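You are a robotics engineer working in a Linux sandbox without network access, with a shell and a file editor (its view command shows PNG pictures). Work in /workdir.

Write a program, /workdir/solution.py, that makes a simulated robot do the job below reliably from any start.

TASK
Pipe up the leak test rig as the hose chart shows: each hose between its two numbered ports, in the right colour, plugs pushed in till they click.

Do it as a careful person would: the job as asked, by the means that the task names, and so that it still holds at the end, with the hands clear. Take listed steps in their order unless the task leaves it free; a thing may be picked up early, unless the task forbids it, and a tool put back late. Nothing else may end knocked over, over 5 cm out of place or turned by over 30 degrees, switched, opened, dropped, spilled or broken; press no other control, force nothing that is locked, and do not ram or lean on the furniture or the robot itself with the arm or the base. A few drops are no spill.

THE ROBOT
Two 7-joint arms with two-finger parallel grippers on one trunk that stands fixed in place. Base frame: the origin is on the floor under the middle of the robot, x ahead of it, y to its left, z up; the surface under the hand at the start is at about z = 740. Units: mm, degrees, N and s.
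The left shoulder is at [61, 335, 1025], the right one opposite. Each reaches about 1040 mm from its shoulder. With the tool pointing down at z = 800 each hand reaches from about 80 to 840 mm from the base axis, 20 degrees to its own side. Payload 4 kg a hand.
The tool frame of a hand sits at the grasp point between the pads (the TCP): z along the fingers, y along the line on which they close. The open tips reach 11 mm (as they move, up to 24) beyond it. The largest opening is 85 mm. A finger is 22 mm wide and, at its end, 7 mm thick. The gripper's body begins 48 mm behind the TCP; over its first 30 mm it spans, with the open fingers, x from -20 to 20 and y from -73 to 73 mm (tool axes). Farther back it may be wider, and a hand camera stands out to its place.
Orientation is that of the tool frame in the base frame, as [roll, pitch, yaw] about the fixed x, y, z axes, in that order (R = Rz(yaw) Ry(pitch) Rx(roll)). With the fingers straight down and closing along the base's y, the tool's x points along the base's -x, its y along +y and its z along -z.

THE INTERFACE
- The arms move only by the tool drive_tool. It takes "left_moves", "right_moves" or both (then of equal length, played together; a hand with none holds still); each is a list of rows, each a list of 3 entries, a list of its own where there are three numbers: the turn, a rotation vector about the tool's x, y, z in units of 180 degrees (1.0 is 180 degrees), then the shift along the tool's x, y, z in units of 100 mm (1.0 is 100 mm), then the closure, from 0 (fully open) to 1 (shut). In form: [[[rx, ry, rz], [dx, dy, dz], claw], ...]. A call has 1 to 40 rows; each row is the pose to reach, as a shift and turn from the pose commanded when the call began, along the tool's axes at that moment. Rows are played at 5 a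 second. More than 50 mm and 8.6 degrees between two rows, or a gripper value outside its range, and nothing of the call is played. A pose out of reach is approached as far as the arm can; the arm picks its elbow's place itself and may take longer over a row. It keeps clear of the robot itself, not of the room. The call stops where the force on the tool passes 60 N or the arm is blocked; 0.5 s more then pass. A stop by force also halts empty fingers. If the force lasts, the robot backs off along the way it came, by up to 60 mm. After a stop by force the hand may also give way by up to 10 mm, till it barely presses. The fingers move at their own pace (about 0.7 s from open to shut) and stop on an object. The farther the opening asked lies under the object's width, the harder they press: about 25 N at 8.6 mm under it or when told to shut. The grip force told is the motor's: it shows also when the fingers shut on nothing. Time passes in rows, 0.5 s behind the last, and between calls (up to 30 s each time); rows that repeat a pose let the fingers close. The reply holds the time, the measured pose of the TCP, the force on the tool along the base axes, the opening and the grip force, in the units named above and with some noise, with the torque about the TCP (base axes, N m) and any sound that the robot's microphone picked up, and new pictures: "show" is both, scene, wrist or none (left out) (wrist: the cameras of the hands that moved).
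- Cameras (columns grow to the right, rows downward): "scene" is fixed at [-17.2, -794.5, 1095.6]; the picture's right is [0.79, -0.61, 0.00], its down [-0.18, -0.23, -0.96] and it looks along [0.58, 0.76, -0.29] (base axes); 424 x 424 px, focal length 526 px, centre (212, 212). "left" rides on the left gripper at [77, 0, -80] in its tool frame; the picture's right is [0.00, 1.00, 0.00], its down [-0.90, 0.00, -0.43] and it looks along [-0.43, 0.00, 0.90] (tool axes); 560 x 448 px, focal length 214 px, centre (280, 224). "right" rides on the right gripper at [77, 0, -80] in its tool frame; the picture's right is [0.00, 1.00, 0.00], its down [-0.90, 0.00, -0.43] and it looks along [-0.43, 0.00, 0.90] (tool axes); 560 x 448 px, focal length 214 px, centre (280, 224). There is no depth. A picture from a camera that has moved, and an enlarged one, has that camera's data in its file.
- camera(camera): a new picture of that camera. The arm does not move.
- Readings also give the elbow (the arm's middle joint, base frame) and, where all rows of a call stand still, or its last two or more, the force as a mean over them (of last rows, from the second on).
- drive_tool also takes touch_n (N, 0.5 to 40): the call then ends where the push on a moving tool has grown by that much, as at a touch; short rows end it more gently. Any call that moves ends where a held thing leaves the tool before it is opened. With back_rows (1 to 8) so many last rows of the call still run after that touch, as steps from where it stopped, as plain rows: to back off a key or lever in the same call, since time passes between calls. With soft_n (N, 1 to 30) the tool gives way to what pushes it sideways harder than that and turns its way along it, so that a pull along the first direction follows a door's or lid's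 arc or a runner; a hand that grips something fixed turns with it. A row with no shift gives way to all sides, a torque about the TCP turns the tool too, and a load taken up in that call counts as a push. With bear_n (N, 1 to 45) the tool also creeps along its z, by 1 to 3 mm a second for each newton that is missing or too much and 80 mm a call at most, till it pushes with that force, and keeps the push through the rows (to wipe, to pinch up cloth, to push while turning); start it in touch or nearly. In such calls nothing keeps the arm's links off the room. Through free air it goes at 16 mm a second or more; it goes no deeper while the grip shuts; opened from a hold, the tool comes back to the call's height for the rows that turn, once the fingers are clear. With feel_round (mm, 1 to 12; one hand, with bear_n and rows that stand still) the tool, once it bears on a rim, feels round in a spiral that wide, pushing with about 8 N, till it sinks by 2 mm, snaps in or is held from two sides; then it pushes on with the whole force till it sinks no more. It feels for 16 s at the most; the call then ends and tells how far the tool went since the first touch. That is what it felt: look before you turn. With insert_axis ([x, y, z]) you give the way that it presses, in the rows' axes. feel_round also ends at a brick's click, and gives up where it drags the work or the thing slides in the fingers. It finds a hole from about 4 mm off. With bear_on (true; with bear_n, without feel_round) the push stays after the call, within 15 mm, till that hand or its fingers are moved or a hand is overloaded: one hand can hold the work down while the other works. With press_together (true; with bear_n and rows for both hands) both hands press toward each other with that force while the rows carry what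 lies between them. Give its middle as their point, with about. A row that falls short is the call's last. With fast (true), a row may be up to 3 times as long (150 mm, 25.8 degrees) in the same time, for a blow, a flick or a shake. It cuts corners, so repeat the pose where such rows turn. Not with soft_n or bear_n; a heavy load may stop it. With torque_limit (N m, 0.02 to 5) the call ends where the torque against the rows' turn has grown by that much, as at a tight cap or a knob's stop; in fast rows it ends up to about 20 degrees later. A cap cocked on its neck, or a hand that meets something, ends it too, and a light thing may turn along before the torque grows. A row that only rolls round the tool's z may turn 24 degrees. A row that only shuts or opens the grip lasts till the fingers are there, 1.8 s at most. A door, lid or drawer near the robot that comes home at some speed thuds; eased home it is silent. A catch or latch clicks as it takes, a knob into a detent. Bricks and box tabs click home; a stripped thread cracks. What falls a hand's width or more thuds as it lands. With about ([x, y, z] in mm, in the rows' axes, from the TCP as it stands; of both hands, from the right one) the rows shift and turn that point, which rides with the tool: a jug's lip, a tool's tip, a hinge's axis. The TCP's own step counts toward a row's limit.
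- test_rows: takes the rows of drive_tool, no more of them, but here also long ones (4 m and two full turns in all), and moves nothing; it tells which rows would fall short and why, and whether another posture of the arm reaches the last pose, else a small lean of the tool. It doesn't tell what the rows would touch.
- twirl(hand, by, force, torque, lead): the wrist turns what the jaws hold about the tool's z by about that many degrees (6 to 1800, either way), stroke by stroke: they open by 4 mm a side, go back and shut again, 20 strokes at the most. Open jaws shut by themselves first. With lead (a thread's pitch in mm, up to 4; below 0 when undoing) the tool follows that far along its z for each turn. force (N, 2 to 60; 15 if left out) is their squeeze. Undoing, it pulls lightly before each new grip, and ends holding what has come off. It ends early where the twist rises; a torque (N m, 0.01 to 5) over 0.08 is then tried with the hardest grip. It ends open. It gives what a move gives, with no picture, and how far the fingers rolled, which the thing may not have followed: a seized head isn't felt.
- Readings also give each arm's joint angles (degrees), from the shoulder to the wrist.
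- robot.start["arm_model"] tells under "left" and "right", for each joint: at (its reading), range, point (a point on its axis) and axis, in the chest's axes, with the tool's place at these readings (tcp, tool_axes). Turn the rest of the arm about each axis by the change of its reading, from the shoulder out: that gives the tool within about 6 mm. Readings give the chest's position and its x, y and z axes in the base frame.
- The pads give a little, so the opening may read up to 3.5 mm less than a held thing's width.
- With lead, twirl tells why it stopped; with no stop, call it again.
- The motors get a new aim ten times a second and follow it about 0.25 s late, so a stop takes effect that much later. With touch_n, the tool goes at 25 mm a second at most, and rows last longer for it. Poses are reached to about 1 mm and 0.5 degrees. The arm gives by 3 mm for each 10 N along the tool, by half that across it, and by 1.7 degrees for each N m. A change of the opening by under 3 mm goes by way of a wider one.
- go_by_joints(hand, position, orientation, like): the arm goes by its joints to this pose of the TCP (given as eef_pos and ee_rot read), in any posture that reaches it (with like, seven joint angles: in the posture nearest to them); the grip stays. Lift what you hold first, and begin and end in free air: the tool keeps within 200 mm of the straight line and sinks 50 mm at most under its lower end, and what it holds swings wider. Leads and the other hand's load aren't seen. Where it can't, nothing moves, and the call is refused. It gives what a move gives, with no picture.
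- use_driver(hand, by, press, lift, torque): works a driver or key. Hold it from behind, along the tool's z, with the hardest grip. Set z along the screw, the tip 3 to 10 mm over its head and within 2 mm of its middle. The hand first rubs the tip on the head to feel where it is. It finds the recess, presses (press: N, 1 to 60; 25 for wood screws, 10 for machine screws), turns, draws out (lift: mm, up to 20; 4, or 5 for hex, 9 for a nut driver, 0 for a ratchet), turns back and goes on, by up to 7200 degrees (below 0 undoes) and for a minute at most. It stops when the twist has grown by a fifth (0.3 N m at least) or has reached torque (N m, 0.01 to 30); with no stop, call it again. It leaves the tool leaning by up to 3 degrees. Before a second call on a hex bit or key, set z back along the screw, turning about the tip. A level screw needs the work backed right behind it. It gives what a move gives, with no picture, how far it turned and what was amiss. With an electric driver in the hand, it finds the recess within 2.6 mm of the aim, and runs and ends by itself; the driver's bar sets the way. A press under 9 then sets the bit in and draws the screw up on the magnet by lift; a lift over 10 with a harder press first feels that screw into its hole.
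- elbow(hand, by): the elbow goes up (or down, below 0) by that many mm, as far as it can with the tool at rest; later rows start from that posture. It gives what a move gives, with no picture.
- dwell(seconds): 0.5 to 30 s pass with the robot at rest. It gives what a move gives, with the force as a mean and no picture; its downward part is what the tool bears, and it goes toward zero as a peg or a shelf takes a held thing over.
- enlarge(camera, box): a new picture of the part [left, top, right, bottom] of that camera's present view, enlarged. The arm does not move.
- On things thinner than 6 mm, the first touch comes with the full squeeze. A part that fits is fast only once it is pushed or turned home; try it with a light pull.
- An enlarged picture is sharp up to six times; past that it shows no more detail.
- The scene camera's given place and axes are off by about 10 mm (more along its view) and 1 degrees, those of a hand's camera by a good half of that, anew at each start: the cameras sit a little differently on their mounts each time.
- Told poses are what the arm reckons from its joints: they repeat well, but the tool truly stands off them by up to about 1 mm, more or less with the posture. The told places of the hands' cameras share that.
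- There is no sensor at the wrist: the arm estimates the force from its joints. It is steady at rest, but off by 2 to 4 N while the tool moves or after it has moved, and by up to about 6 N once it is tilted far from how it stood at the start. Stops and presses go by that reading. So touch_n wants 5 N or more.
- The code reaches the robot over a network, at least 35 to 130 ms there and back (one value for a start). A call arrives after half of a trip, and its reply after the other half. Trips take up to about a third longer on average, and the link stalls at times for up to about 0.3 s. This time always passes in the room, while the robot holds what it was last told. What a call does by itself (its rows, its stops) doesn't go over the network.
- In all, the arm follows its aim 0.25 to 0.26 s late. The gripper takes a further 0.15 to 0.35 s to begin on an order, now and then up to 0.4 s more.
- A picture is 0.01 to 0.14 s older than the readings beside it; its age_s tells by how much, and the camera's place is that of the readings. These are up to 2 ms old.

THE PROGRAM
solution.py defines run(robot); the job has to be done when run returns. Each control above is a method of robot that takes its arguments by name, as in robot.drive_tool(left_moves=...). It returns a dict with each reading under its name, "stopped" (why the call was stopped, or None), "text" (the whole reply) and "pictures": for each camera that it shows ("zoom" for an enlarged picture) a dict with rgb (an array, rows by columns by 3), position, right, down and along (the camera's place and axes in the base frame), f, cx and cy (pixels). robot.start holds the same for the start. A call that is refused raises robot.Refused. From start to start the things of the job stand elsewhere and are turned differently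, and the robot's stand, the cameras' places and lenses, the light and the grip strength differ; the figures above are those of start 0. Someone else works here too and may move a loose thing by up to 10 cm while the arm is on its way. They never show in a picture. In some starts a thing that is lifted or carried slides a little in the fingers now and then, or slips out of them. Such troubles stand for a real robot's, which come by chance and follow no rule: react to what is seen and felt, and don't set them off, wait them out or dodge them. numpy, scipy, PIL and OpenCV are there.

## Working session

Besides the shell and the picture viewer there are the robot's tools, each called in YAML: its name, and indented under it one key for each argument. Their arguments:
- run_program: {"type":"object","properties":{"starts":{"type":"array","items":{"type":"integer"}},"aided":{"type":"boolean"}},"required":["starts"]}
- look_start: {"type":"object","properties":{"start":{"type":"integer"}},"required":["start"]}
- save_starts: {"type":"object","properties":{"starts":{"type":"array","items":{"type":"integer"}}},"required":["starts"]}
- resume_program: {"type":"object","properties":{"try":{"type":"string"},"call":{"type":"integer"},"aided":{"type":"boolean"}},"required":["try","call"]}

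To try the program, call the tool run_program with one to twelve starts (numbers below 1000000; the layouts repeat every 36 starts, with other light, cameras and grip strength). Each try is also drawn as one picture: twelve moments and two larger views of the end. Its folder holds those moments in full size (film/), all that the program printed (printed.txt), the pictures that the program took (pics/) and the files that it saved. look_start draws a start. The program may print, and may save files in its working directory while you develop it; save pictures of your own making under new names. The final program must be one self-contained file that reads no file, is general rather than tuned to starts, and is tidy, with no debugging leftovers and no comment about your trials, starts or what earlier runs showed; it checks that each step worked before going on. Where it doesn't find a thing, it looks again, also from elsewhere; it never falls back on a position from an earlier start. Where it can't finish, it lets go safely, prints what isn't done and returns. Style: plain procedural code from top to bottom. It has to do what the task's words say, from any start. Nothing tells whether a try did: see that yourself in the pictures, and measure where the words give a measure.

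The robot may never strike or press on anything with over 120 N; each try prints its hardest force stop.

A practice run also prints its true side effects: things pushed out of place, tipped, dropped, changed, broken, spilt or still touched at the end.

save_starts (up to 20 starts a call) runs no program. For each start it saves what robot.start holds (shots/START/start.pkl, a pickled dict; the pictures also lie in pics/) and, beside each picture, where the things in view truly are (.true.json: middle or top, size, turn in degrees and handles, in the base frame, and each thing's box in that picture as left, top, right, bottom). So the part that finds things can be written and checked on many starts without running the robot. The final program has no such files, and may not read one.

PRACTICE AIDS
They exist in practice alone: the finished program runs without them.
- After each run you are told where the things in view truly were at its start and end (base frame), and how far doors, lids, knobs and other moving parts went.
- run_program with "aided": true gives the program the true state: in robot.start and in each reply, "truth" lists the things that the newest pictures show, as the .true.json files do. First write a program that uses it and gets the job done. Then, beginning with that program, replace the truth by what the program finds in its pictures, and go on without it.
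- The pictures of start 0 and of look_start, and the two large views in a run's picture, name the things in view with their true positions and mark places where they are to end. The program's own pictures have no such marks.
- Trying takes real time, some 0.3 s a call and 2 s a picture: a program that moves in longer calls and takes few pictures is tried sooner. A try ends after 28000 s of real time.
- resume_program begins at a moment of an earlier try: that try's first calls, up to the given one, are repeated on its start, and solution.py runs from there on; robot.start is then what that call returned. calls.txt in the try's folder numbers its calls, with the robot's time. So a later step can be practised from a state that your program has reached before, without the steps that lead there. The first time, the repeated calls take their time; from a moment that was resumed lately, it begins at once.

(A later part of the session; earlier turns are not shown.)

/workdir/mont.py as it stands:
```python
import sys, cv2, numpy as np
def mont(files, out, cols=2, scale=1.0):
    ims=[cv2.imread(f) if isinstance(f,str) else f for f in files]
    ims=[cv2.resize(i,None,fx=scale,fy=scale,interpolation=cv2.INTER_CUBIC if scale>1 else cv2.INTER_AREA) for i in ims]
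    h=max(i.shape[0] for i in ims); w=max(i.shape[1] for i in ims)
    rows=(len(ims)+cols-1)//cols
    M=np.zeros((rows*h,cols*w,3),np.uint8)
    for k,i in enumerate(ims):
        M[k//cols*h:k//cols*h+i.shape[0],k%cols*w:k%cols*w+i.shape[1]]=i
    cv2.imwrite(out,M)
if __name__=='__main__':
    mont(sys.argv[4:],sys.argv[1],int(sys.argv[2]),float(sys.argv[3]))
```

View /workdir/v/b.png

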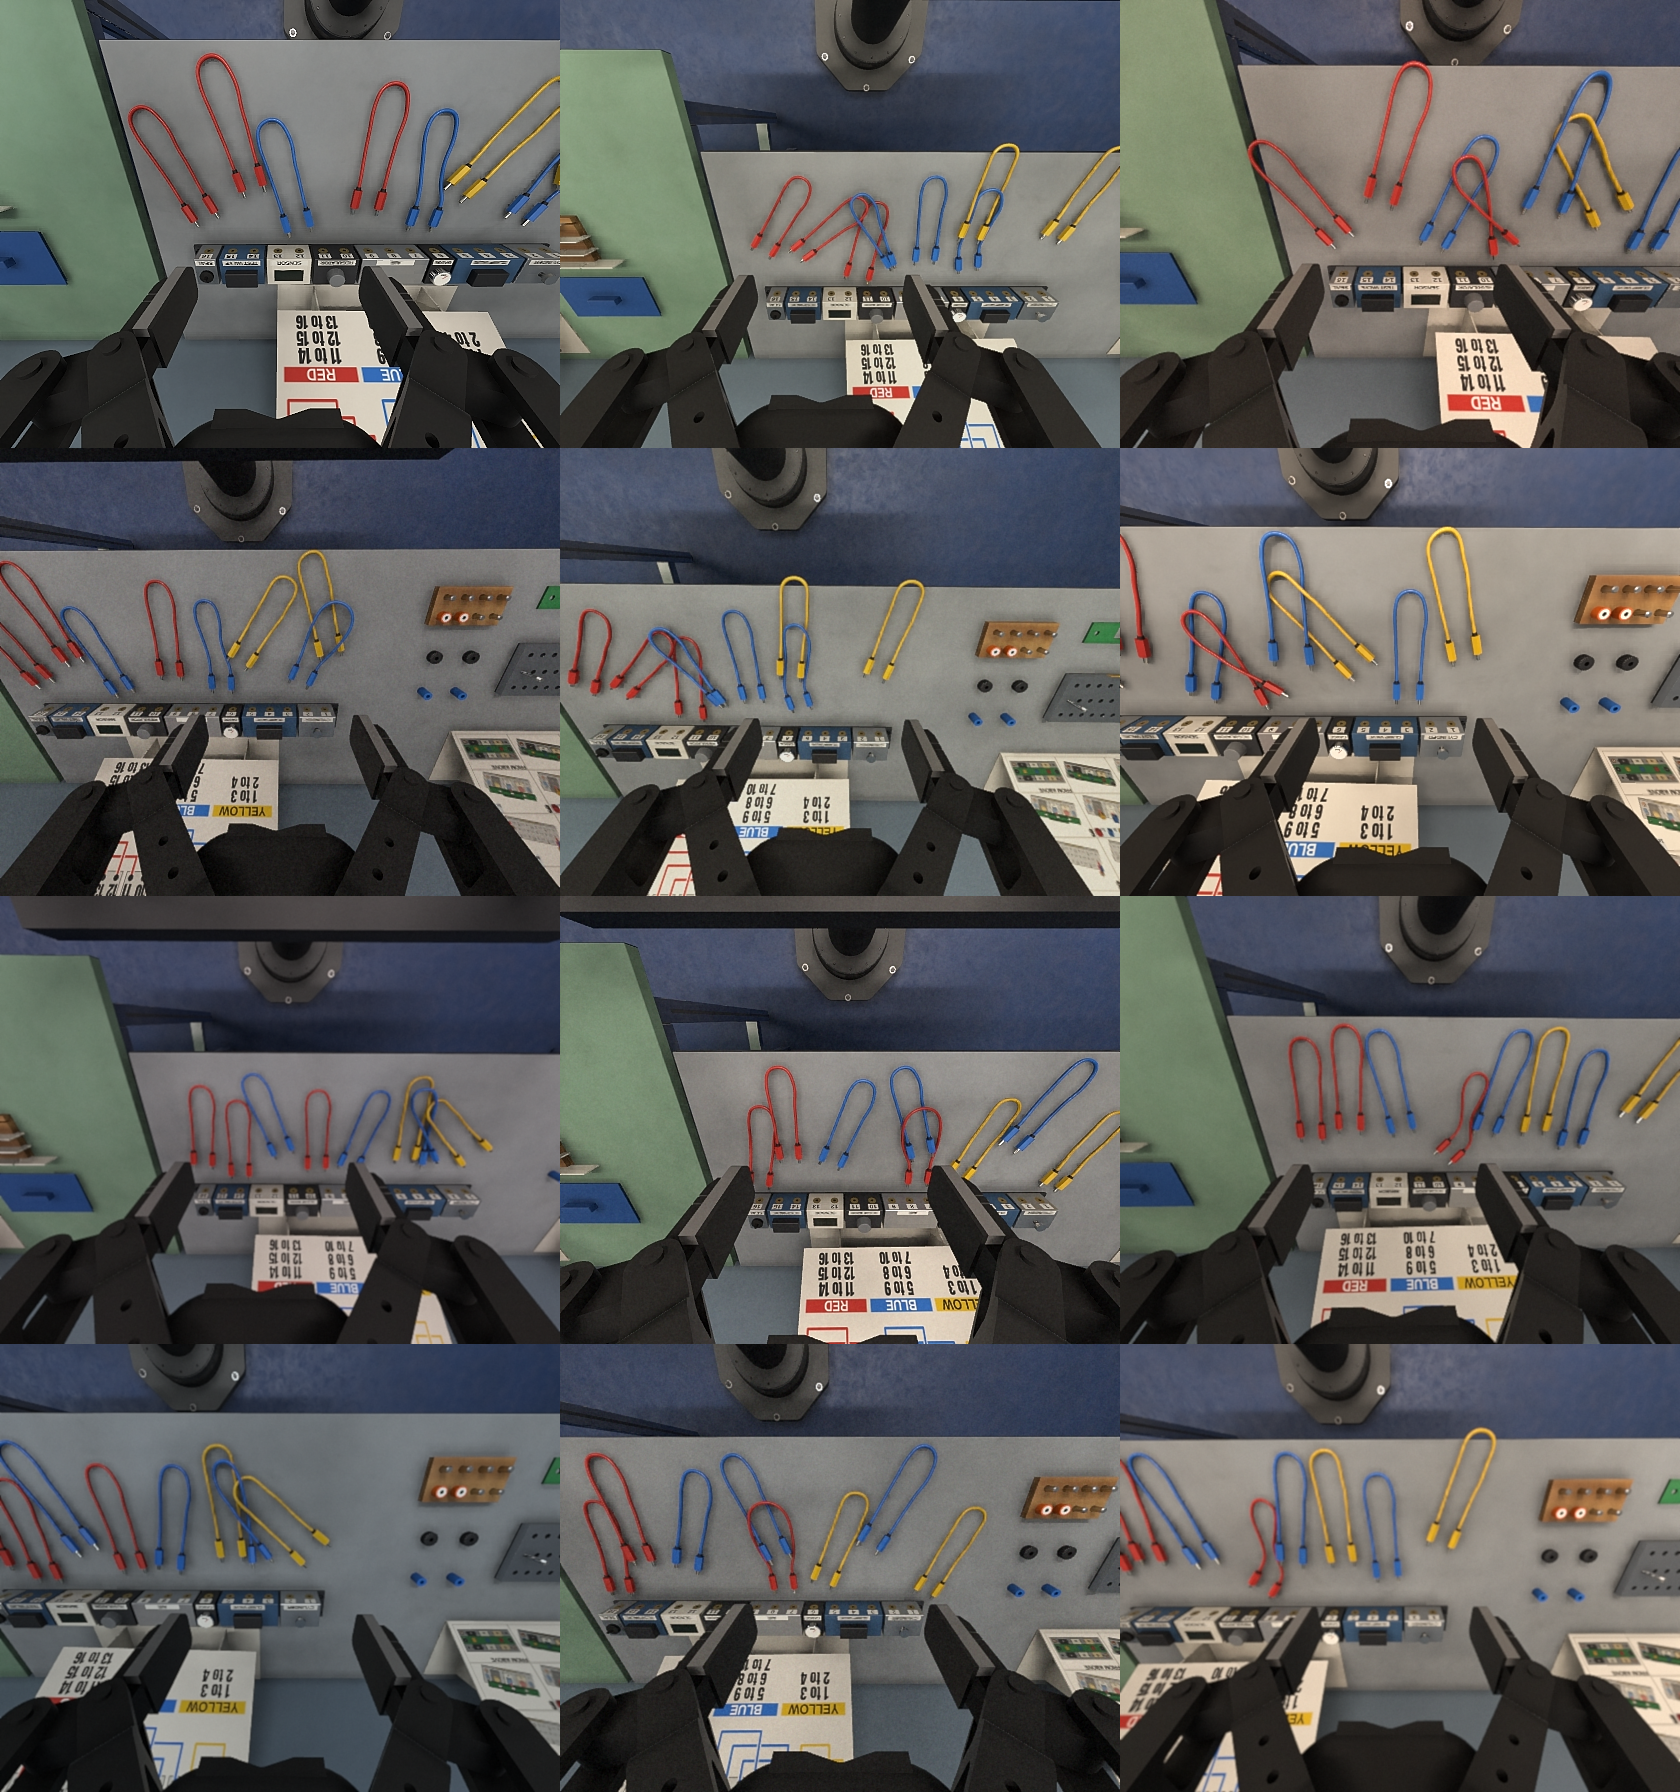

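```bash
cd /workdir; cat > top.py <<'E'
import pickle, numpy as np, cv2
from mont import mont
def ortho(p,z,x0,x1,y0,y1,res):
    xs=np.arange(x1,x0,-res); ys=np.arange(y1,y0,-res)
    X,Y=np.meshgrid(xs,ys,indexing='ij')
    P=np.stack([X,Y,np.full_like(X,z)],-1)-p['position']
    d=P@p['along']; u=P@p['right']/d*p['f']+p['cx']-.5; v=P@p['down']/d*p['f']+p['cy']-.5
    return cv2.remap(p['rgb'][...,::-1],u.astype('f4'),v.astype('f4'),cv2.INTER_CUBIC)
if __name__=='__main__':
  for part in range(2):
    ims=[]
    for s in range(part*18,part*18+18):
        d=pickle.load(open(f'shots/{s}/start.pkl','rb'))
        a=ortho(d['pictures']['left'],746.,200,680,-550,550,1.8); b=ortho(d['pictures']['right'],746.,200,680,-550,550,1.8)
        m=(d['left_eef_pos'][1]+d['right_eef_pos'][1])/2
        k=int((550-m)/1.8)
        a[:,k:]=b[:,k:]
        cv2.putText(a,str(s),(5,25),0,0.8,(255,255,255),2)
        ims.append(a)
    mont(ims,f'v/top{part}.png',3)
E
python3 top.py
```

```text
(no output)
```

View /workdir/v/top0.png

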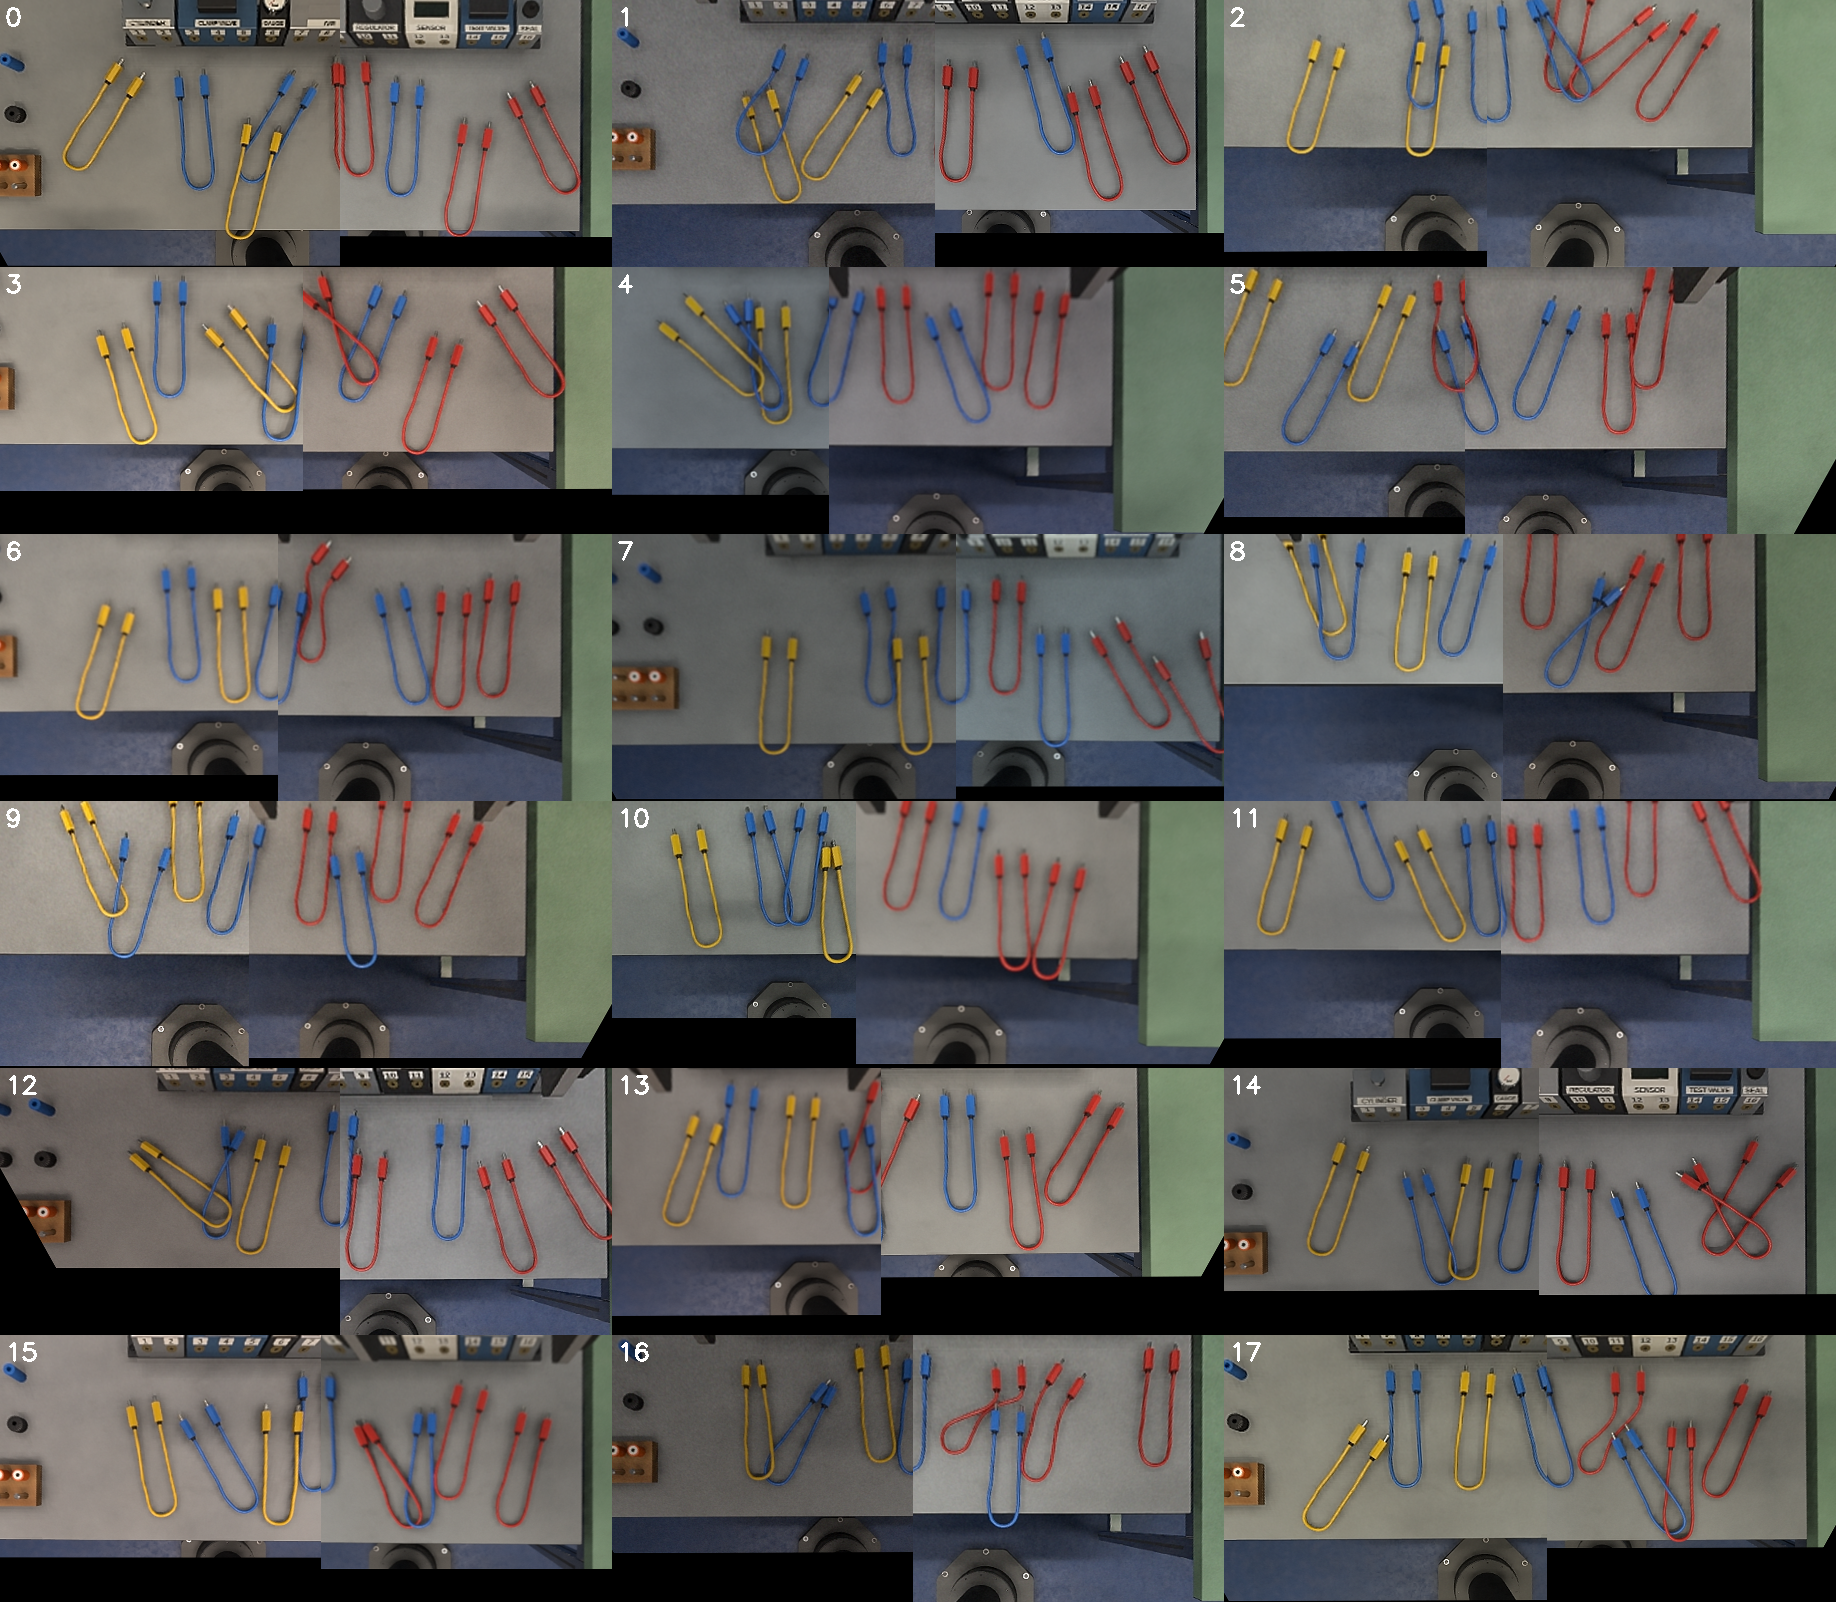

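View /workdir/v/top1.png

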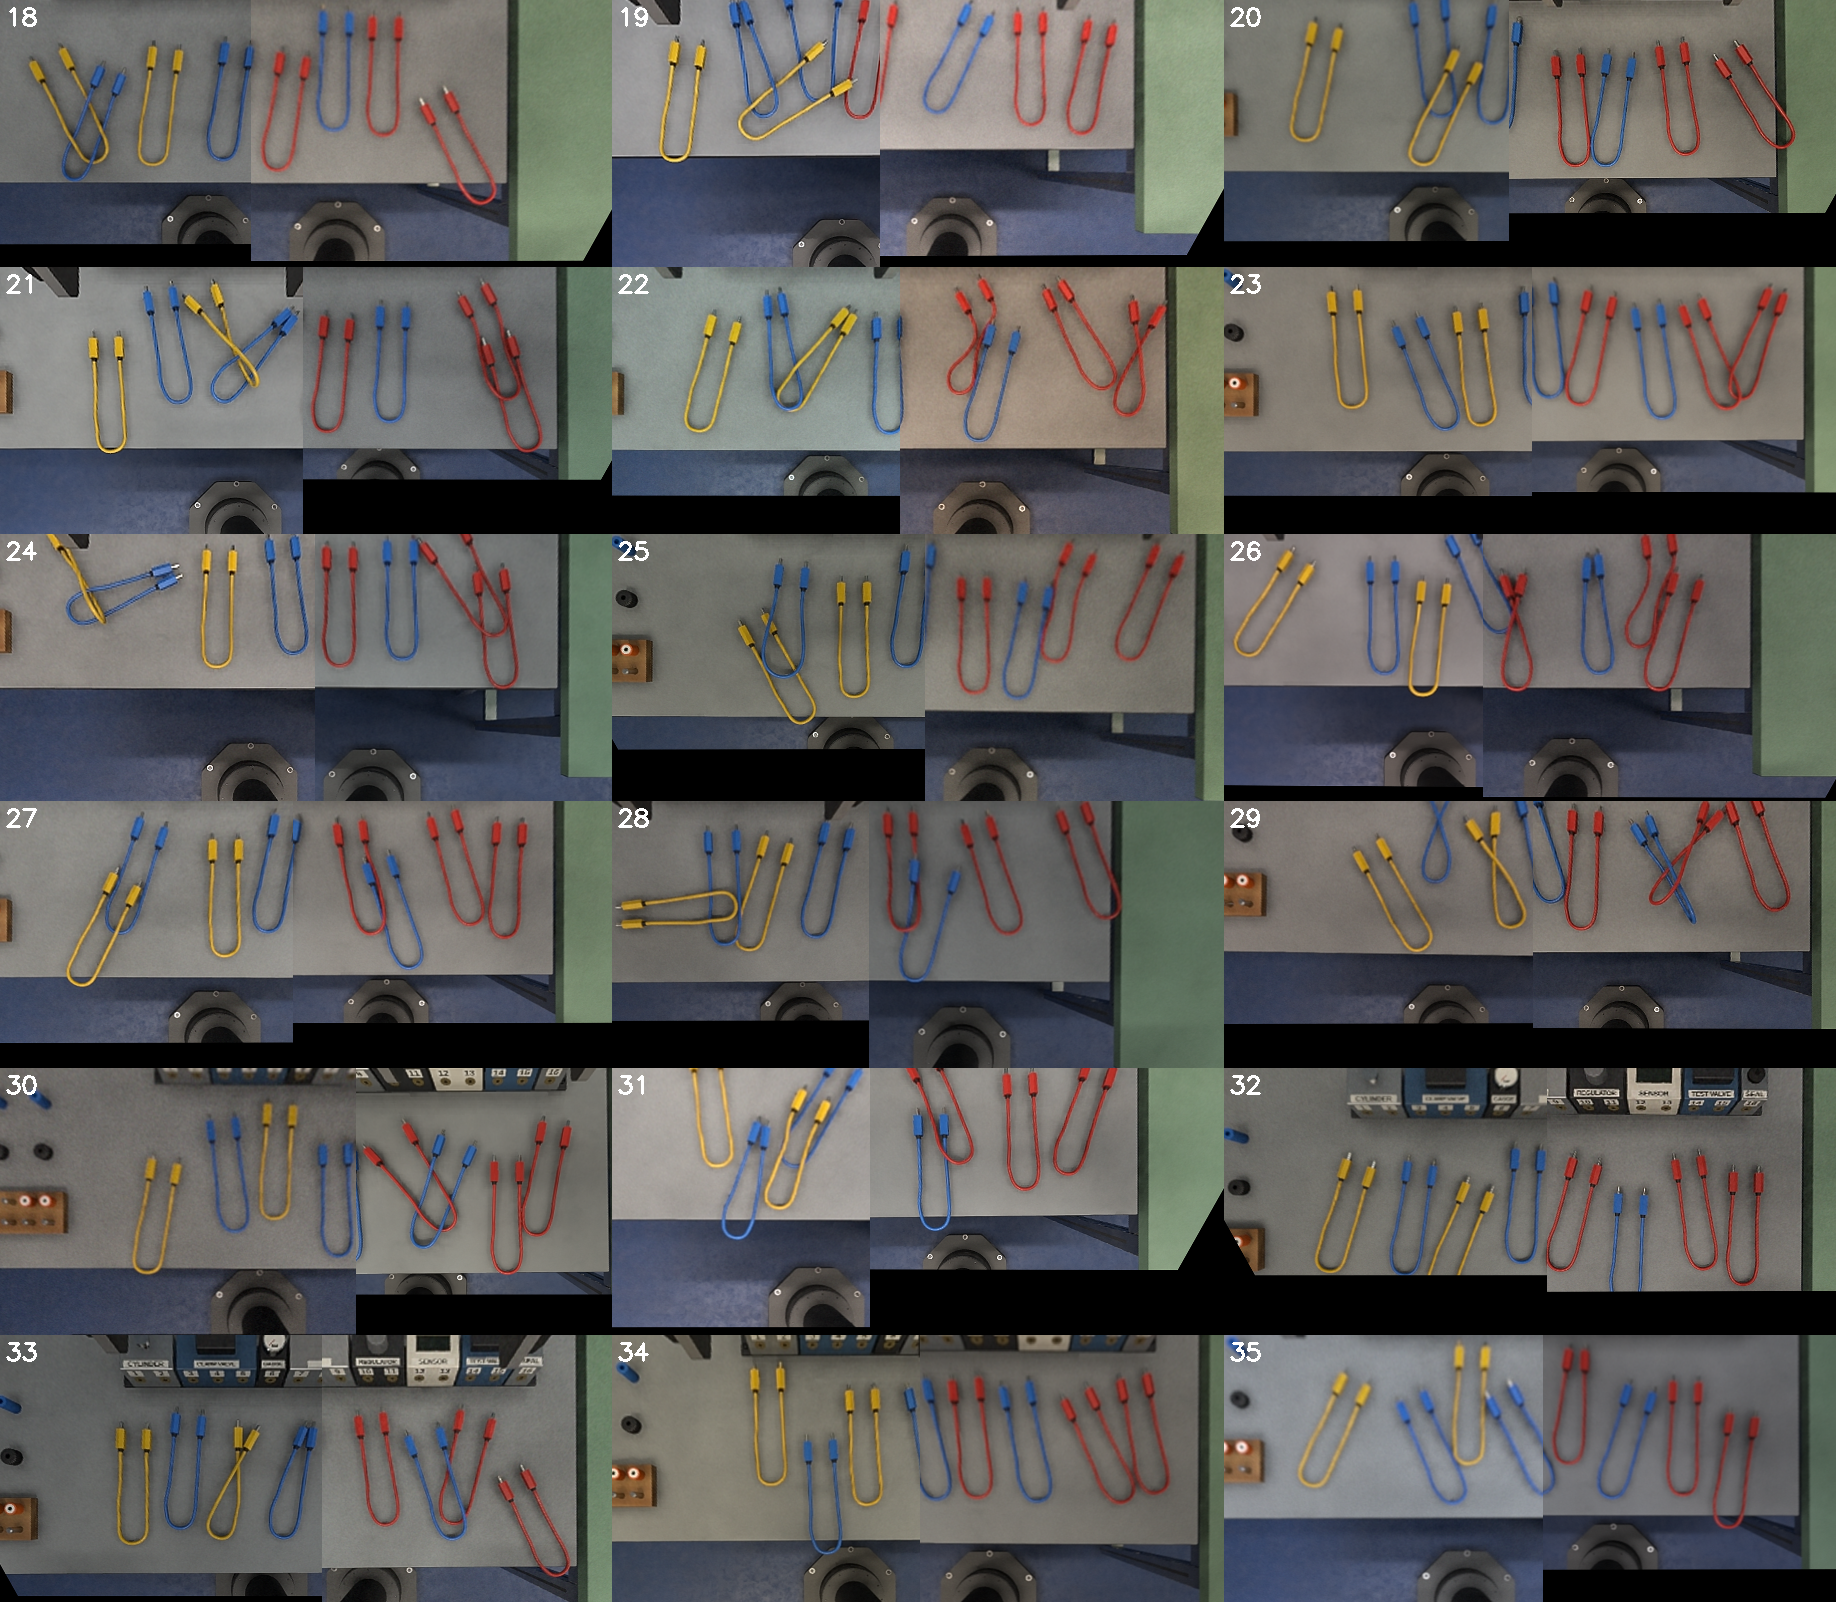

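```bash
cd /workdir; python3 - <<'E'
import json,pickle,numpy as np
for s in range(36):
    d=json.load(open(f'/workdir/shots/{s}/pics/000_left.true.json'))
    P=[t for t in d['things'] if 'plug' in t['name']]
    c=np.array([t['centre'] for t in P])
    print(s,'x',c[:,0].min(),c[:,0].max(),'y',c[:,1].min(),c[:,1].max(),'z',sorted(c[:,2].astype(int).tolist()),'tilt',[t['tilt'] for t in P if t['tilt']!=90], set(tuple(t['size']) for t in P))
E
cat > base.py <<'E'
import pickle
import numpy as np
from scipy.spatial.transform import Rotation as Rot

STATE = {}
LOG = []

def note(r):
    STATE['r'] = r
    return r

def pose(hand):
    r = STATE['r']
    return np.array(r[hand + '_eef_pos'], float), Rot.from_euler('xyz', r[hand + '_ee_rot'], degrees=True).as_matrix()

def down(yaw=0., lean=0., roll=0.):
    R0 = np.diag([-1., 1., -1.])
    return Rot.from_euler('z', yaw, degrees=True).as_matrix() @ Rot.from_euler('y', -lean, degrees=True).as_matrix() @ Rot.from_euler('x', roll, degrees=True).as_matrix() @ R0

def move(robot, hand, p, R=None, claw=None, step=40., hold=0, **kw):
    p0, R0 = STATE.get('cmd' + hand) or pose(hand)
    if R is None: R = R0
    if claw is None: claw = STATE.get('claw' + hand, 0.)
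    STATE['claw' + hand] = claw
    p = np.array(p, float)
    d = R0.T @ (p - p0); w = Rot.from_matrix(R0.T @ R).as_rotvec()
    n = max(1, int(np.ceil(np.linalg.norm(d) / step)), int(np.ceil(np.degrees(np.linalg.norm(w)) / 8)))
    rows = [[(w * k / n / np.pi).tolist(), (d * k / n / 100).tolist(), claw] for k in range(1, n + 1)]
    rows += rows[-1:] * hold
    r = note(robot.drive_tool(**{hand + '_moves': rows}, **kw))
    STATE['cmd' + hand] = None if r['stopped'] else (p, R)
    q, Q = pose(hand)
    print(f"t={r['time']:.1f}", hand, 'to', p.round(1), 'err', (q - p).round(1), np.degrees(Rot.from_matrix(Q @ R.T).as_rotvec()).round(2), 'F', r[hand + '_ft_force'], 'w', r[hand + '_grip_width'], r[hand + '_grip_force'], r['stopped'])
    return r

def shot(robot, hand, box=None, tag=''):
    r = note(robot.camera(camera=hand) if box is None else robot.enlarge(camera=hand, box=box))
    pic = list(r['pictures'].values())[0]
    LOG.append(dict(tag=tag, hand=hand, box=box, pic=pic, pose=pose(hand) if hand != 'scene' else None))
    return pic

def dump():
    pickle.dump(LOG, open('log.pkl', 'wb'))
E
cat > e1.py <<'E'
def run(robot):
    note(robot.start)
    r = move(robot, 'right', [500, -200, 900], down(0, 0)); print(r['text'])
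    shot(robot, 'right')
    r = robot.enlarge(camera='right', box=[180,150,380,310]); print(r['text'], r.keys(), {k:(v.shape if k=='rgb' else v) for k,v in r['pictures']['zoom'].items()})
    r = robot.enlarge(camera='right', box=[0,0,560,448]); print({k:(v.shape if k=='rgb' else v) for k,v in r['pictures']['zoom'].items()})
    r = robot.enlarge(camera='right', box=[240,200,320,260]); print({k:(v.shape if k=='rgb' else v) for k,v in r['pictures']['zoom'].items()})
    r = robot.enlarge(camera='right', box=[0,200,560,260]); print({k:(v.shape if k=='rgb' else v) for k,v in r['pictures']['zoom'].items()})
    move(robot, 'right', [500, -200, 820], down(0, 30))
    shot(robot, 'right')
    shot(robot, 'right', [180,120,380,280])
    move(robot, 'right', [450, -50, 950], down(0, 80))
    shot(robot, 'right')
    shot(robot, 'right', [140,20,420,244])
    move(robot, 'right', [500, -180, 800], down(0, 0))
    shot(robot, 'right')
    shot(robot, 'right', [180,170,380,330])
    dump()
E
cat base.py e1.py > solution.py
```

```text
0 x 422.0 546.0 y -202.0 341.0 z [748, 748, 748, 748, 748, 748, 748, 748, 749, 749] tilt [86, 87] {(14.0, 16.0, 54.0)}
1 x 488.0 599.0 y -230.0 306.0 z [748, 748, 748, 748, 748, 748, 748, 748, 748, 748] tilt [] {(14.0, 16.0, 54.0)}
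2 x 574.0 672.0 y -12.0 393.0 z [748, 748, 748, 748, 748, 748, 748, 748, 748, 749] tilt [86, 87] {(14.0, 16.0, 54.0)}
3 x 537.0 634.0 y -176.0 366.0 z [748, 748, 748, 748, 748, 748, 748, 748, 748, 748] tilt [88, 88] {(14.0, 16.0, 54.0)}
4 x 568.0 625.0 y -61.0 453.0 z [748, 748, 748, 748, 748, 748, 748, 748, 748, 751] tilt [88, 89, 99] {(14.0, 16.0, 54.0)}
5 x 529.0 663.0 y -79.0 495.0 z [748, 748, 748, 748, 748, 748, 748, 748, 748, 748] tilt [] {(14.0, 16.0, 54.0)}
6 x 520.0 601.0 y -170.0 367.0 z [748, 748, 748, 748, 748, 748, 748, 748, 748, 748] tilt [] {(14.0, 16.0, 54.0)}
7 x 478.0 568.0 y -266.0 269.0 z [748, 748, 748, 748, 748, 748, 748, 748, 748, 748] tilt [] {(14.0, 16.0, 54.0)}
8 x 572.0 689.0 y -150.0 435.0 z [748, 748, 748, 748, 748, 748, 748, 748, 748, 749] tilt [85] {(14.0, 16.0, 54.0)}
9 x 568.0 693.0 y -93.0 427.0 z [748, 748, 748, 748, 748, 748, 748, 748, 748, 749] tilt [87] {(14.0, 16.0, 54.0)}
10 x 582.0 665.0 y -113.0 432.0 z [748, 748, 748, 748, 748, 748, 748, 748, 748, 748] tilt [89] {(14.0, 16.0, 54.0)}
11 x 589.0 686.0 y -129.0 442.0 z [748, 748, 748, 748, 748, 748, 748, 748, 748, 748] tilt [] {(14.0, 16.0, 54.0)}
12 x 515.0 590.0 y -292.0 304.0 z [748, 748, 748, 748, 748, 748, 748, 748, 748, 749] tilt [84] {(14.0, 16.0, 54.0)}
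13 x 559.0 641.0 y -98.0 410.0 z [748, 748, 748, 748, 748, 748, 748, 748, 749, 749] tilt [86, 86] {(14.0, 16.0, 54.0)}
14 x 433.0 538.0 y -207.0 343.0 z [748, 748, 748, 748, 748, 748, 748, 748, 748, 749] tilt [86] {(14.0, 16.0, 54.0)}
15 x 514.0 591.0 y -223.0 313.0 z [748, 748, 748, 748, 748, 748, 748, 748, 749, 749] tilt [93, 93] {(14.0, 16.0, 54.0)}
16 x 522.0 649.0 y -191.0 314.0 z [748, 748, 748, 748, 748, 748, 748, 748, 748, 748] tilt [91] {(14.0, 16.0, 54.0)}
17 x 472.0 598.0 y -182.0 305.0 z [748, 748, 748, 748, 748, 748, 748, 748, 748, 749] tilt [91, 88] {(14.0, 16.0, 54.0)}
18 x 535.0 641.0 y -69.0 482.0 z [748, 748, 748, 748, 748, 748, 748, 748, 749, 749] tilt [87, 91, 87, 91] {(14.0, 16.0, 54.0)}
19 x 524.0 694.0 y -125.0 429.0 z [748, 748, 748, 748, 748, 748, 748, 748, 748, 753] tilt [89, 93, 89] {(14.0, 16.0, 54.0)}
20 x 536.0 650.0 y -179.0 394.0 z [748, 748, 748, 748, 748, 748, 748, 748, 748, 754] tilt [] {(14.0, 16.0, 54.0)}
21 x 540.0 636.0 y -178.0 377.0 z [747, 748, 748, 748, 748, 748, 748, 748, 748, 750] tilt [77, 91, 87] {(14.0, 16.0, 54.0)}
22 x 548.0 621.0 y -178.0 371.0 z [748, 748, 748, 748, 748, 748, 748, 748, 748, 748] tilt [88] {(14.0, 16.0, 54.0)}
23 x 565.0 629.0 y -235.0 347.0 z [748, 748, 748, 748, 748, 748, 748, 748, 748, 748] tilt [] {(14.0, 16.0, 54.0)}
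24 x 598.0 686.0 y -190.0 447.0 z [747, 748, 748, 748, 748, 748, 748, 748, 748, 749] tilt [91, 78] {(14.0, 16.0, 54.0)}
25 x 507.0 641.0 y -231.0 310.0 z [748, 748, 748, 748, 748, 748, 748, 748, 748, 749] tilt [92] {(14.0, 16.0, 54.0)}
26 x 577.0 688.0 y -127.0 449.0 z [748, 748, 748, 748, 748, 748, 748, 748, 748, 748] tilt [] {(14.0, 16.0, 54.0)}
27 x 506.0 631.0 y -156.0 350.0 z [748, 748, 748, 748, 748, 748, 748, 748, 748, 749] tilt [86] {(14.0, 16.0, 54.0)}
28 x 464.0 630.0 y -72.0 511.0 z [748, 748, 748, 748, 748, 748, 748, 748, 748, 754] tilt [94] {(14.0, 16.0, 54.0)}
29 x 572.0 717.0 y -217.0 310.0 z [747, 748, 748, 748, 748, 748, 748, 749, 750, 751] tilt [98, 96, 80] {(14.0, 16.0, 54.0)}
30 x 483.0 590.0 y -294.0 276.0 z [748, 748, 748, 748, 748, 748, 748, 748, 748, 748] tilt [87, 91] {(14.0, 16.0, 54.0)}
31 x 554.0 693.0 y -49.0 403.0 z [748, 748, 748, 748, 748, 748, 748, 748, 748, 748] tilt [] {(14.0, 16.0, 54.0)}
32 x 434.0 524.0 y -209.0 330.0 z [748, 748, 748, 748, 748, 748, 748, 748, 748, 748] tilt [] {(14.0, 16.0, 54.0)}
33 x 486.0 530.0 y -245.0 326.0 z [748, 748, 748, 748, 748, 748, 748, 748, 749, 750] tilt [98, 88, 87] {(14.0, 16.0, 54.0)}
34 x 472.0 601.0 y -203.0 297.0 z [748, 748, 748, 748, 748, 748, 748, 748, 748, 748] tilt [] {(14.0, 16.0, 54.0)}
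35 x 548.0 645.0 y -227.0 340.0 z [748, 748, 748, 748, 748, 748, 748, 748, 749, 749] tilt [93, 93] {(14.0, 16.0, 54.0)}
```

run_program:
  starts: [0]

```text
start 0: the program crashed; ended at 2 s after 2 calls; force stops 0; side effects: none; picture: runs/003_start0/film.png
truly, at the start (base frame, mm): yellow hose middle [440.0, 382.0, 744.0]; yellow hose plug middle [546.0, 341.0, 748.0], turned -123.0 degrees; yellow hose plug middle [521.0, 302.0, 748.0], turned -123.0 degrees; yellow hose middle [321.0, 102.0, 746.0]; yellow hose plug middle [436.0, 103.0, 749.0], turned -100.0 degrees; yellow hose plug middle [422.0, 50.0, 749.0], turned -105.0 degrees; blue hose middle [411.0, 194.0, 744.0]; blue hose plug middle [520.0, 225.0, 748.0], turned -86.0 degrees; blue hose plug middle [524.0, 179.0, 748.0], turned -86.0 degrees; blue hose middle [418.0, 66.0, 744.0]; blue hose plug middle [525.0, 30.0, 748.0], turned -121.0 degrees; blue hose plug middle [503.0, -10.0, 748.0], turned -120.0 degrees; blue hose middle [400.0, -171.0, 744.0]; blue hose plug middle [514.0, -157.0, 748.0], turned -94.0 degrees; blue hose plug middle [509.0, -202.0, 748.0], turned -94.0 degrees; red hose middle [437.0, -87.0, 744.0]
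truly, at the end (base frame, mm): yellow hose middle [440.0, 382.0, 744.0]; yellow hose plug middle [546.0, 341.0, 748.0], turned -123.0 degrees; yellow hose plug middle [521.0, 302.0, 748.0], turned -123.0 degrees; yellow hose middle [321.0, 102.0, 746.0]; yellow hose plug middle [436.0, 103.0, 749.0], turned -100.0 degrees; yellow hose plug middle [422.0, 50.0, 749.0], turned -105.0 degrees; blue hose middle [411.0, 194.0, 744.0]; blue hose plug middle [520.0, 225.0, 748.0], turned -86.0 degrees; blue hose plug middle [524.0, 179.0, 748.0], turned -86.0 degrees; blue hose middle [418.0, 66.0, 744.0]; blue hose plug middle [525.0, 30.0, 748.0], turned -121.0 degrees; blue hose plug middle [503.0, -10.0, 748.0], turned -120.0 degrees; blue hose middle [400.0, -171.0, 744.0]; blue hose plug middle [514.0, -157.0, 748.0], turned -94.0 degrees; blue hose plug middle [509.0, -202.0, 748.0], turned -94.0 degrees; red hose middle [437.0, -87.0, 744.0]
t=1.6 right to [ 500. -200.  900.] err [0.  0.8 0.3] [0. 0. 0.] F [0.8, 1.4, 0.5] w 85.2 0.0 None
time: 1.6
left_eef_pos: [443.2, 122.5, 1094.2]
left_ee_rot: [179.9, 0.0, -179.9]
left_ft_force: [-1.0, -0.2, -0.8]
left_moment: [-0.01, -0.14, -0.05]
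left_grip_width: 85.2
left_grip_force: 0.2
left_joint angles: [10.1, 19.1, -26.8, 76.7, 8.6, 86.2, 143.8]
left_elbow: [194.0, 311.8, 1423.2]
right_eef_pos: [500.0, -199.2, 900.3]
right_ee_rot: [180.0, 0.0, -180.0]
right_ft_force: [0.8, 1.4, 0.5]
right_moment: [-0.13, 0.14, -0.02]
right_grip_width: 85.2
right_grip_force: 0.0
right_joint angles: [-17.6, 41.8, -56.9, 95.4, 38.2, 64.3, 129.9]
right_elbow: [320.9, -420.9, 1342.1]
right joints allow a turn about the tool's z of: [360.0, -70.0]
chest position: [0.1, 0.1, 1024.9]
chest axes: [[1.0, 0.0, 0.0], [0.0, 1.0, 0.0], [0.0, 0.0, 1.0]]
Traceback (most recent call last):
  File "solution.py", line 47, in run
    shot(robot, 'right')
    ~~~~^^^^^^^^^^^^^^^^
  File "solution.py", line 39, in shot
    LOG.append(dict(tag=tag, hand=hand, box=box, pic=pic, pose=pose(hand) if hand != 'scene' else None))
                                                               ~~~~^^^^^^
  File "solution.py", line 14, in pose
    return np.array(r[hand + '_eef_pos'], float), Rot.from_euler('xyz', r[hand + '_ee_rot'], degrees=True).as_matrix()
                    ~^^^^^^^^^^^^^^^^^^^
KeyError: 'right_eef_pos'
```

```bash
cd /workdir; ls; ls -R tries 2>/dev/null | head -60
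```

```text
base.py
e1.py
mont.py
pics
runs
shots
solution.py
start0
top.py
v
```

```bash
cd /workdir; sed -i 's/r = note(robot.camera(camera=hand) if box is None else robot.enlarge(camera=hand, box=box))/r = robot.camera(camera=hand) if box is None else robot.enlarge(camera=hand, box=box)/' base.py; cat base.py e1.py > solution.py
```

```text
(no output)
```

run_program:
  starts: [0]

```text
start 0: the program ran to its end; ended at 9 s after 15 calls; force stops 0; side effects: none; picture: runs/004_start0/film.png
truly, at the start (base frame, mm): yellow hose middle [440.0, 382.0, 744.0]; yellow hose plug middle [546.0, 341.0, 748.0], turned -123.0 degrees; yellow hose plug middle [521.0, 302.0, 748.0], turned -123.0 degrees; yellow hose middle [321.0, 102.0, 746.0]; yellow hose plug middle [436.0, 103.0, 749.0], turned -100.0 degrees; yellow hose plug middle [422.0, 50.0, 749.0], turned -105.0 degrees; blue hose middle [411.0, 194.0, 744.0]; blue hose plug middle [520.0, 225.0, 748.0], turned -86.0 degrees; blue hose plug middle [524.0, 179.0, 748.0], turned -86.0 degrees; blue hose middle [418.0, 66.0, 744.0]; blue hose plug middle [525.0, 30.0, 748.0], turned -121.0 degrees; blue hose plug middle [503.0, -10.0, 748.0], turned -120.0 degrees; blue hose middle [400.0, -171.0, 744.0]; blue hose plug middle [514.0, -157.0, 748.0], turned -94.0 degrees; blue hose plug middle [509.0, -202.0, 748.0], turned -94.0 degrees; red hose middle [437.0, -87.0, 744.0]
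truly, at the end (base frame, mm): yellow hose middle [440.0, 382.0, 744.0]; yellow hose plug middle [546.0, 341.0, 748.0], turned -123.0 degrees; yellow hose plug middle [521.0, 302.0, 748.0], turned -123.0 degrees; yellow hose middle [321.0, 102.0, 746.0]; yellow hose plug middle [436.0, 103.0, 749.0], turned -100.0 degrees; yellow hose plug middle [422.0, 50.0, 749.0], turned -105.0 degrees; blue hose middle [411.0, 194.0, 744.0]; blue hose plug middle [520.0, 225.0, 748.0], turned -86.0 degrees; blue hose plug middle [524.0, 179.0, 748.0], turned -86.0 degrees; blue hose middle [418.0, 66.0, 744.0]; blue hose plug middle [525.0, 30.0, 748.0], turned -121.0 degrees; blue hose plug middle [503.0, -10.0, 748.0], turned -120.0 degrees; blue hose middle [400.0, -171.0, 744.0]; blue hose plug middle [514.0, -157.0, 748.0], turned -94.0 degrees; blue hose plug middle [509.0, -202.0, 748.0], turned -94.0 degrees; red hose middle [437.0, -87.0, 744.0]
t=1.6 right to [ 500. -200.  900.] err [0.  0.8 0.3] [0. 0. 0.] F [0.8, 1.4, 0.5] w 85.2 0.0 None
time: 1.6
left_eef_pos: [443.2, 122.5, 1094.2]
left_ee_rot: [179.9, 0.0, -179.9]
left_ft_force: [-1.0, -0.2, -0.8]
left_moment: [-0.01, -0.14, -0.05]
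left_grip_width: 85.2
left_grip_force: 0.2
left_joint angles: [10.1, 19.1, -26.8, 76.7, 8.6, 86.2, 143.8]
left_elbow: [194.0, 311.8, 1423.2]
right_eef_pos: [500.0, -199.2, 900.3]
right_ee_rot: [180.0, 0.0, -180.0]
right_ft_force: [0.8, 1.4, 0.5]
right_moment: [-0.13, 0.14, -0.02]
right_grip_width: 85.2
right_grip_force: 0.0
right_joint angles: [-17.6, 41.8, -56.9, 95.4, 38.2, 64.3, 129.9]
right_elbow: [320.9, -420.9, 1342.1]
right joints allow a turn about the tool's z of: [360.0, -70.0]
chest position: [0.1, 0.1, 1024.9]
chest axes: [[1.0, 0.0, 0.0], [0.0, 1.0, 0.0], [0.0, 0.0, 1.0]]
2.80 times; it has an f, cx and cy of its own dict_keys(['stopped', 'text', '2.80 times; it has an f, cx and cy of its own', 'pictures']) {'position': array([ 423.8, -199.6,  980.1]), 'right': array([2.5e-03, 1.0e+00, 9.0e-04]), 'down': array([ 0.9021, -0.0027,  0.4316]), 'along': array([ 4.316e-01, -2.000e-04, -9.021e-01]), 'f': 599.8, 'cx': 280.0, 'cy': 207.2, 'age_s': 0.013, 'rgb': (448, 560, 3)}
{'position': array([ 423.8, -199.7,  980.1]), 'right': array([0.0026, 1.    , 0.001 ]), 'down': array([ 0.9021, -0.0028,  0.4317]), 'along': array([ 4.317e-01, -2.000e-04, -9.021e-01]), 'f': 214.2, 'cx': 280.0, 'cy': 224.0, 'age_s': 0.03, 'rgb': (448, 560, 3)}
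{'position': array([ 423.8, -199.8,  980. ]), 'right': array([0.0027, 1.    , 0.0011]), 'down': array([ 0.9021, -0.003 ,  0.4317]), 'along': array([ 4.317e-01, -1.000e-04, -9.021e-01]), 'f': 1499.4, 'cx': 280.0, 'cy': 182.0, 'age_s': 0.033, 'rgb': (448, 560, 3)}
{'position': array([ 423.8, -199.8,  980. ]), 'right': array([0.0028, 1.    , 0.0013]), 'down': array([ 0.902 , -0.0031,  0.4318]), 'along': array([ 0.4318, -0.    , -0.902 ]), 'f': 214.2, 'cx': 280.0, 'cy': 224.0, 'age_s': 0.017, 'rgb': (448, 560, 3)}
t=3.9 right to [ 500. -200.  820.] err [ 0.1 -0.1 -0.2] [-0.09 -0.1   0.15] F [1.9, 1.0, 0.0] w 85.2 0.2 None
t=6.0 right to [450. -50. 950.] err [-0.2  0.2  0. ] [0.11 0.1  0.19] F [2.9, 1.4, 0.2] w 85.2 0.1 None
t=9.2 right to [ 500. -180.  800.] err [0.2 0.6 0.9] [ 0.2 -0.1  0.2] F [1.5, 2.0, -0.7] w 85.2 0.1 None
```

```bash
cd /workdir; ls -R runs/004*; cat runs/004*/calls.txt
```

```text
runs/004_start0:
calls.txt
film
film.png
log.pkl
pics
printed.txt
solution.py

runs/004_start0/film:
00_0s.png
01_0s.png
02_0s.png
03_6s.png
04_6s.png
05_6s.png
06_6s.png
07_6s.png
08_6s.png
09_9s.png
10_9s.png
11_9s.png

runs/004_start0/pics:
000_left.json
000_left.png
000_right.json
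000_right.png
000_scene.json
000_scene.png
002_right.json
002_right.png
003_zoom.json
003_zoom.png
004_zoom.json
004_zoom.png
005_zoom.json
005_zoom.png
006_zoom.json
006_zoom.png
008_right.json
008_right.png
009_zoom.json
009_zoom.png
012_right.json
012_right.png
013_zoom.json
013_zoom.png
015_right.json
015_right.png
016_zoom.json
016_zoom.png
1 1.6 s drive_tool
2 1.6 s camera
3 1.7 s enlarge
4 1.7 s enlarge
5 1.8 s enlarge
6 1.8 s enlarge
7 3.9 s drive_tool
8 3.9 s camera
9 4.0 s enlarge
10 6.0 s drive_tool
11 6.0 s camera
12 6.1 s enlarge
13 9.2 s drive_tool
14 9.3 s camera
15 9.3 s enlarge
```

```bash
cd /workdir; python3 mont.py v/a.png 3 1 runs/004*/pics/{002_right,003_zoom,005_zoom,008_right,009_zoom,012_right,013_zoom,015_right,016_zoom}.png
```

```text
(no output)
```

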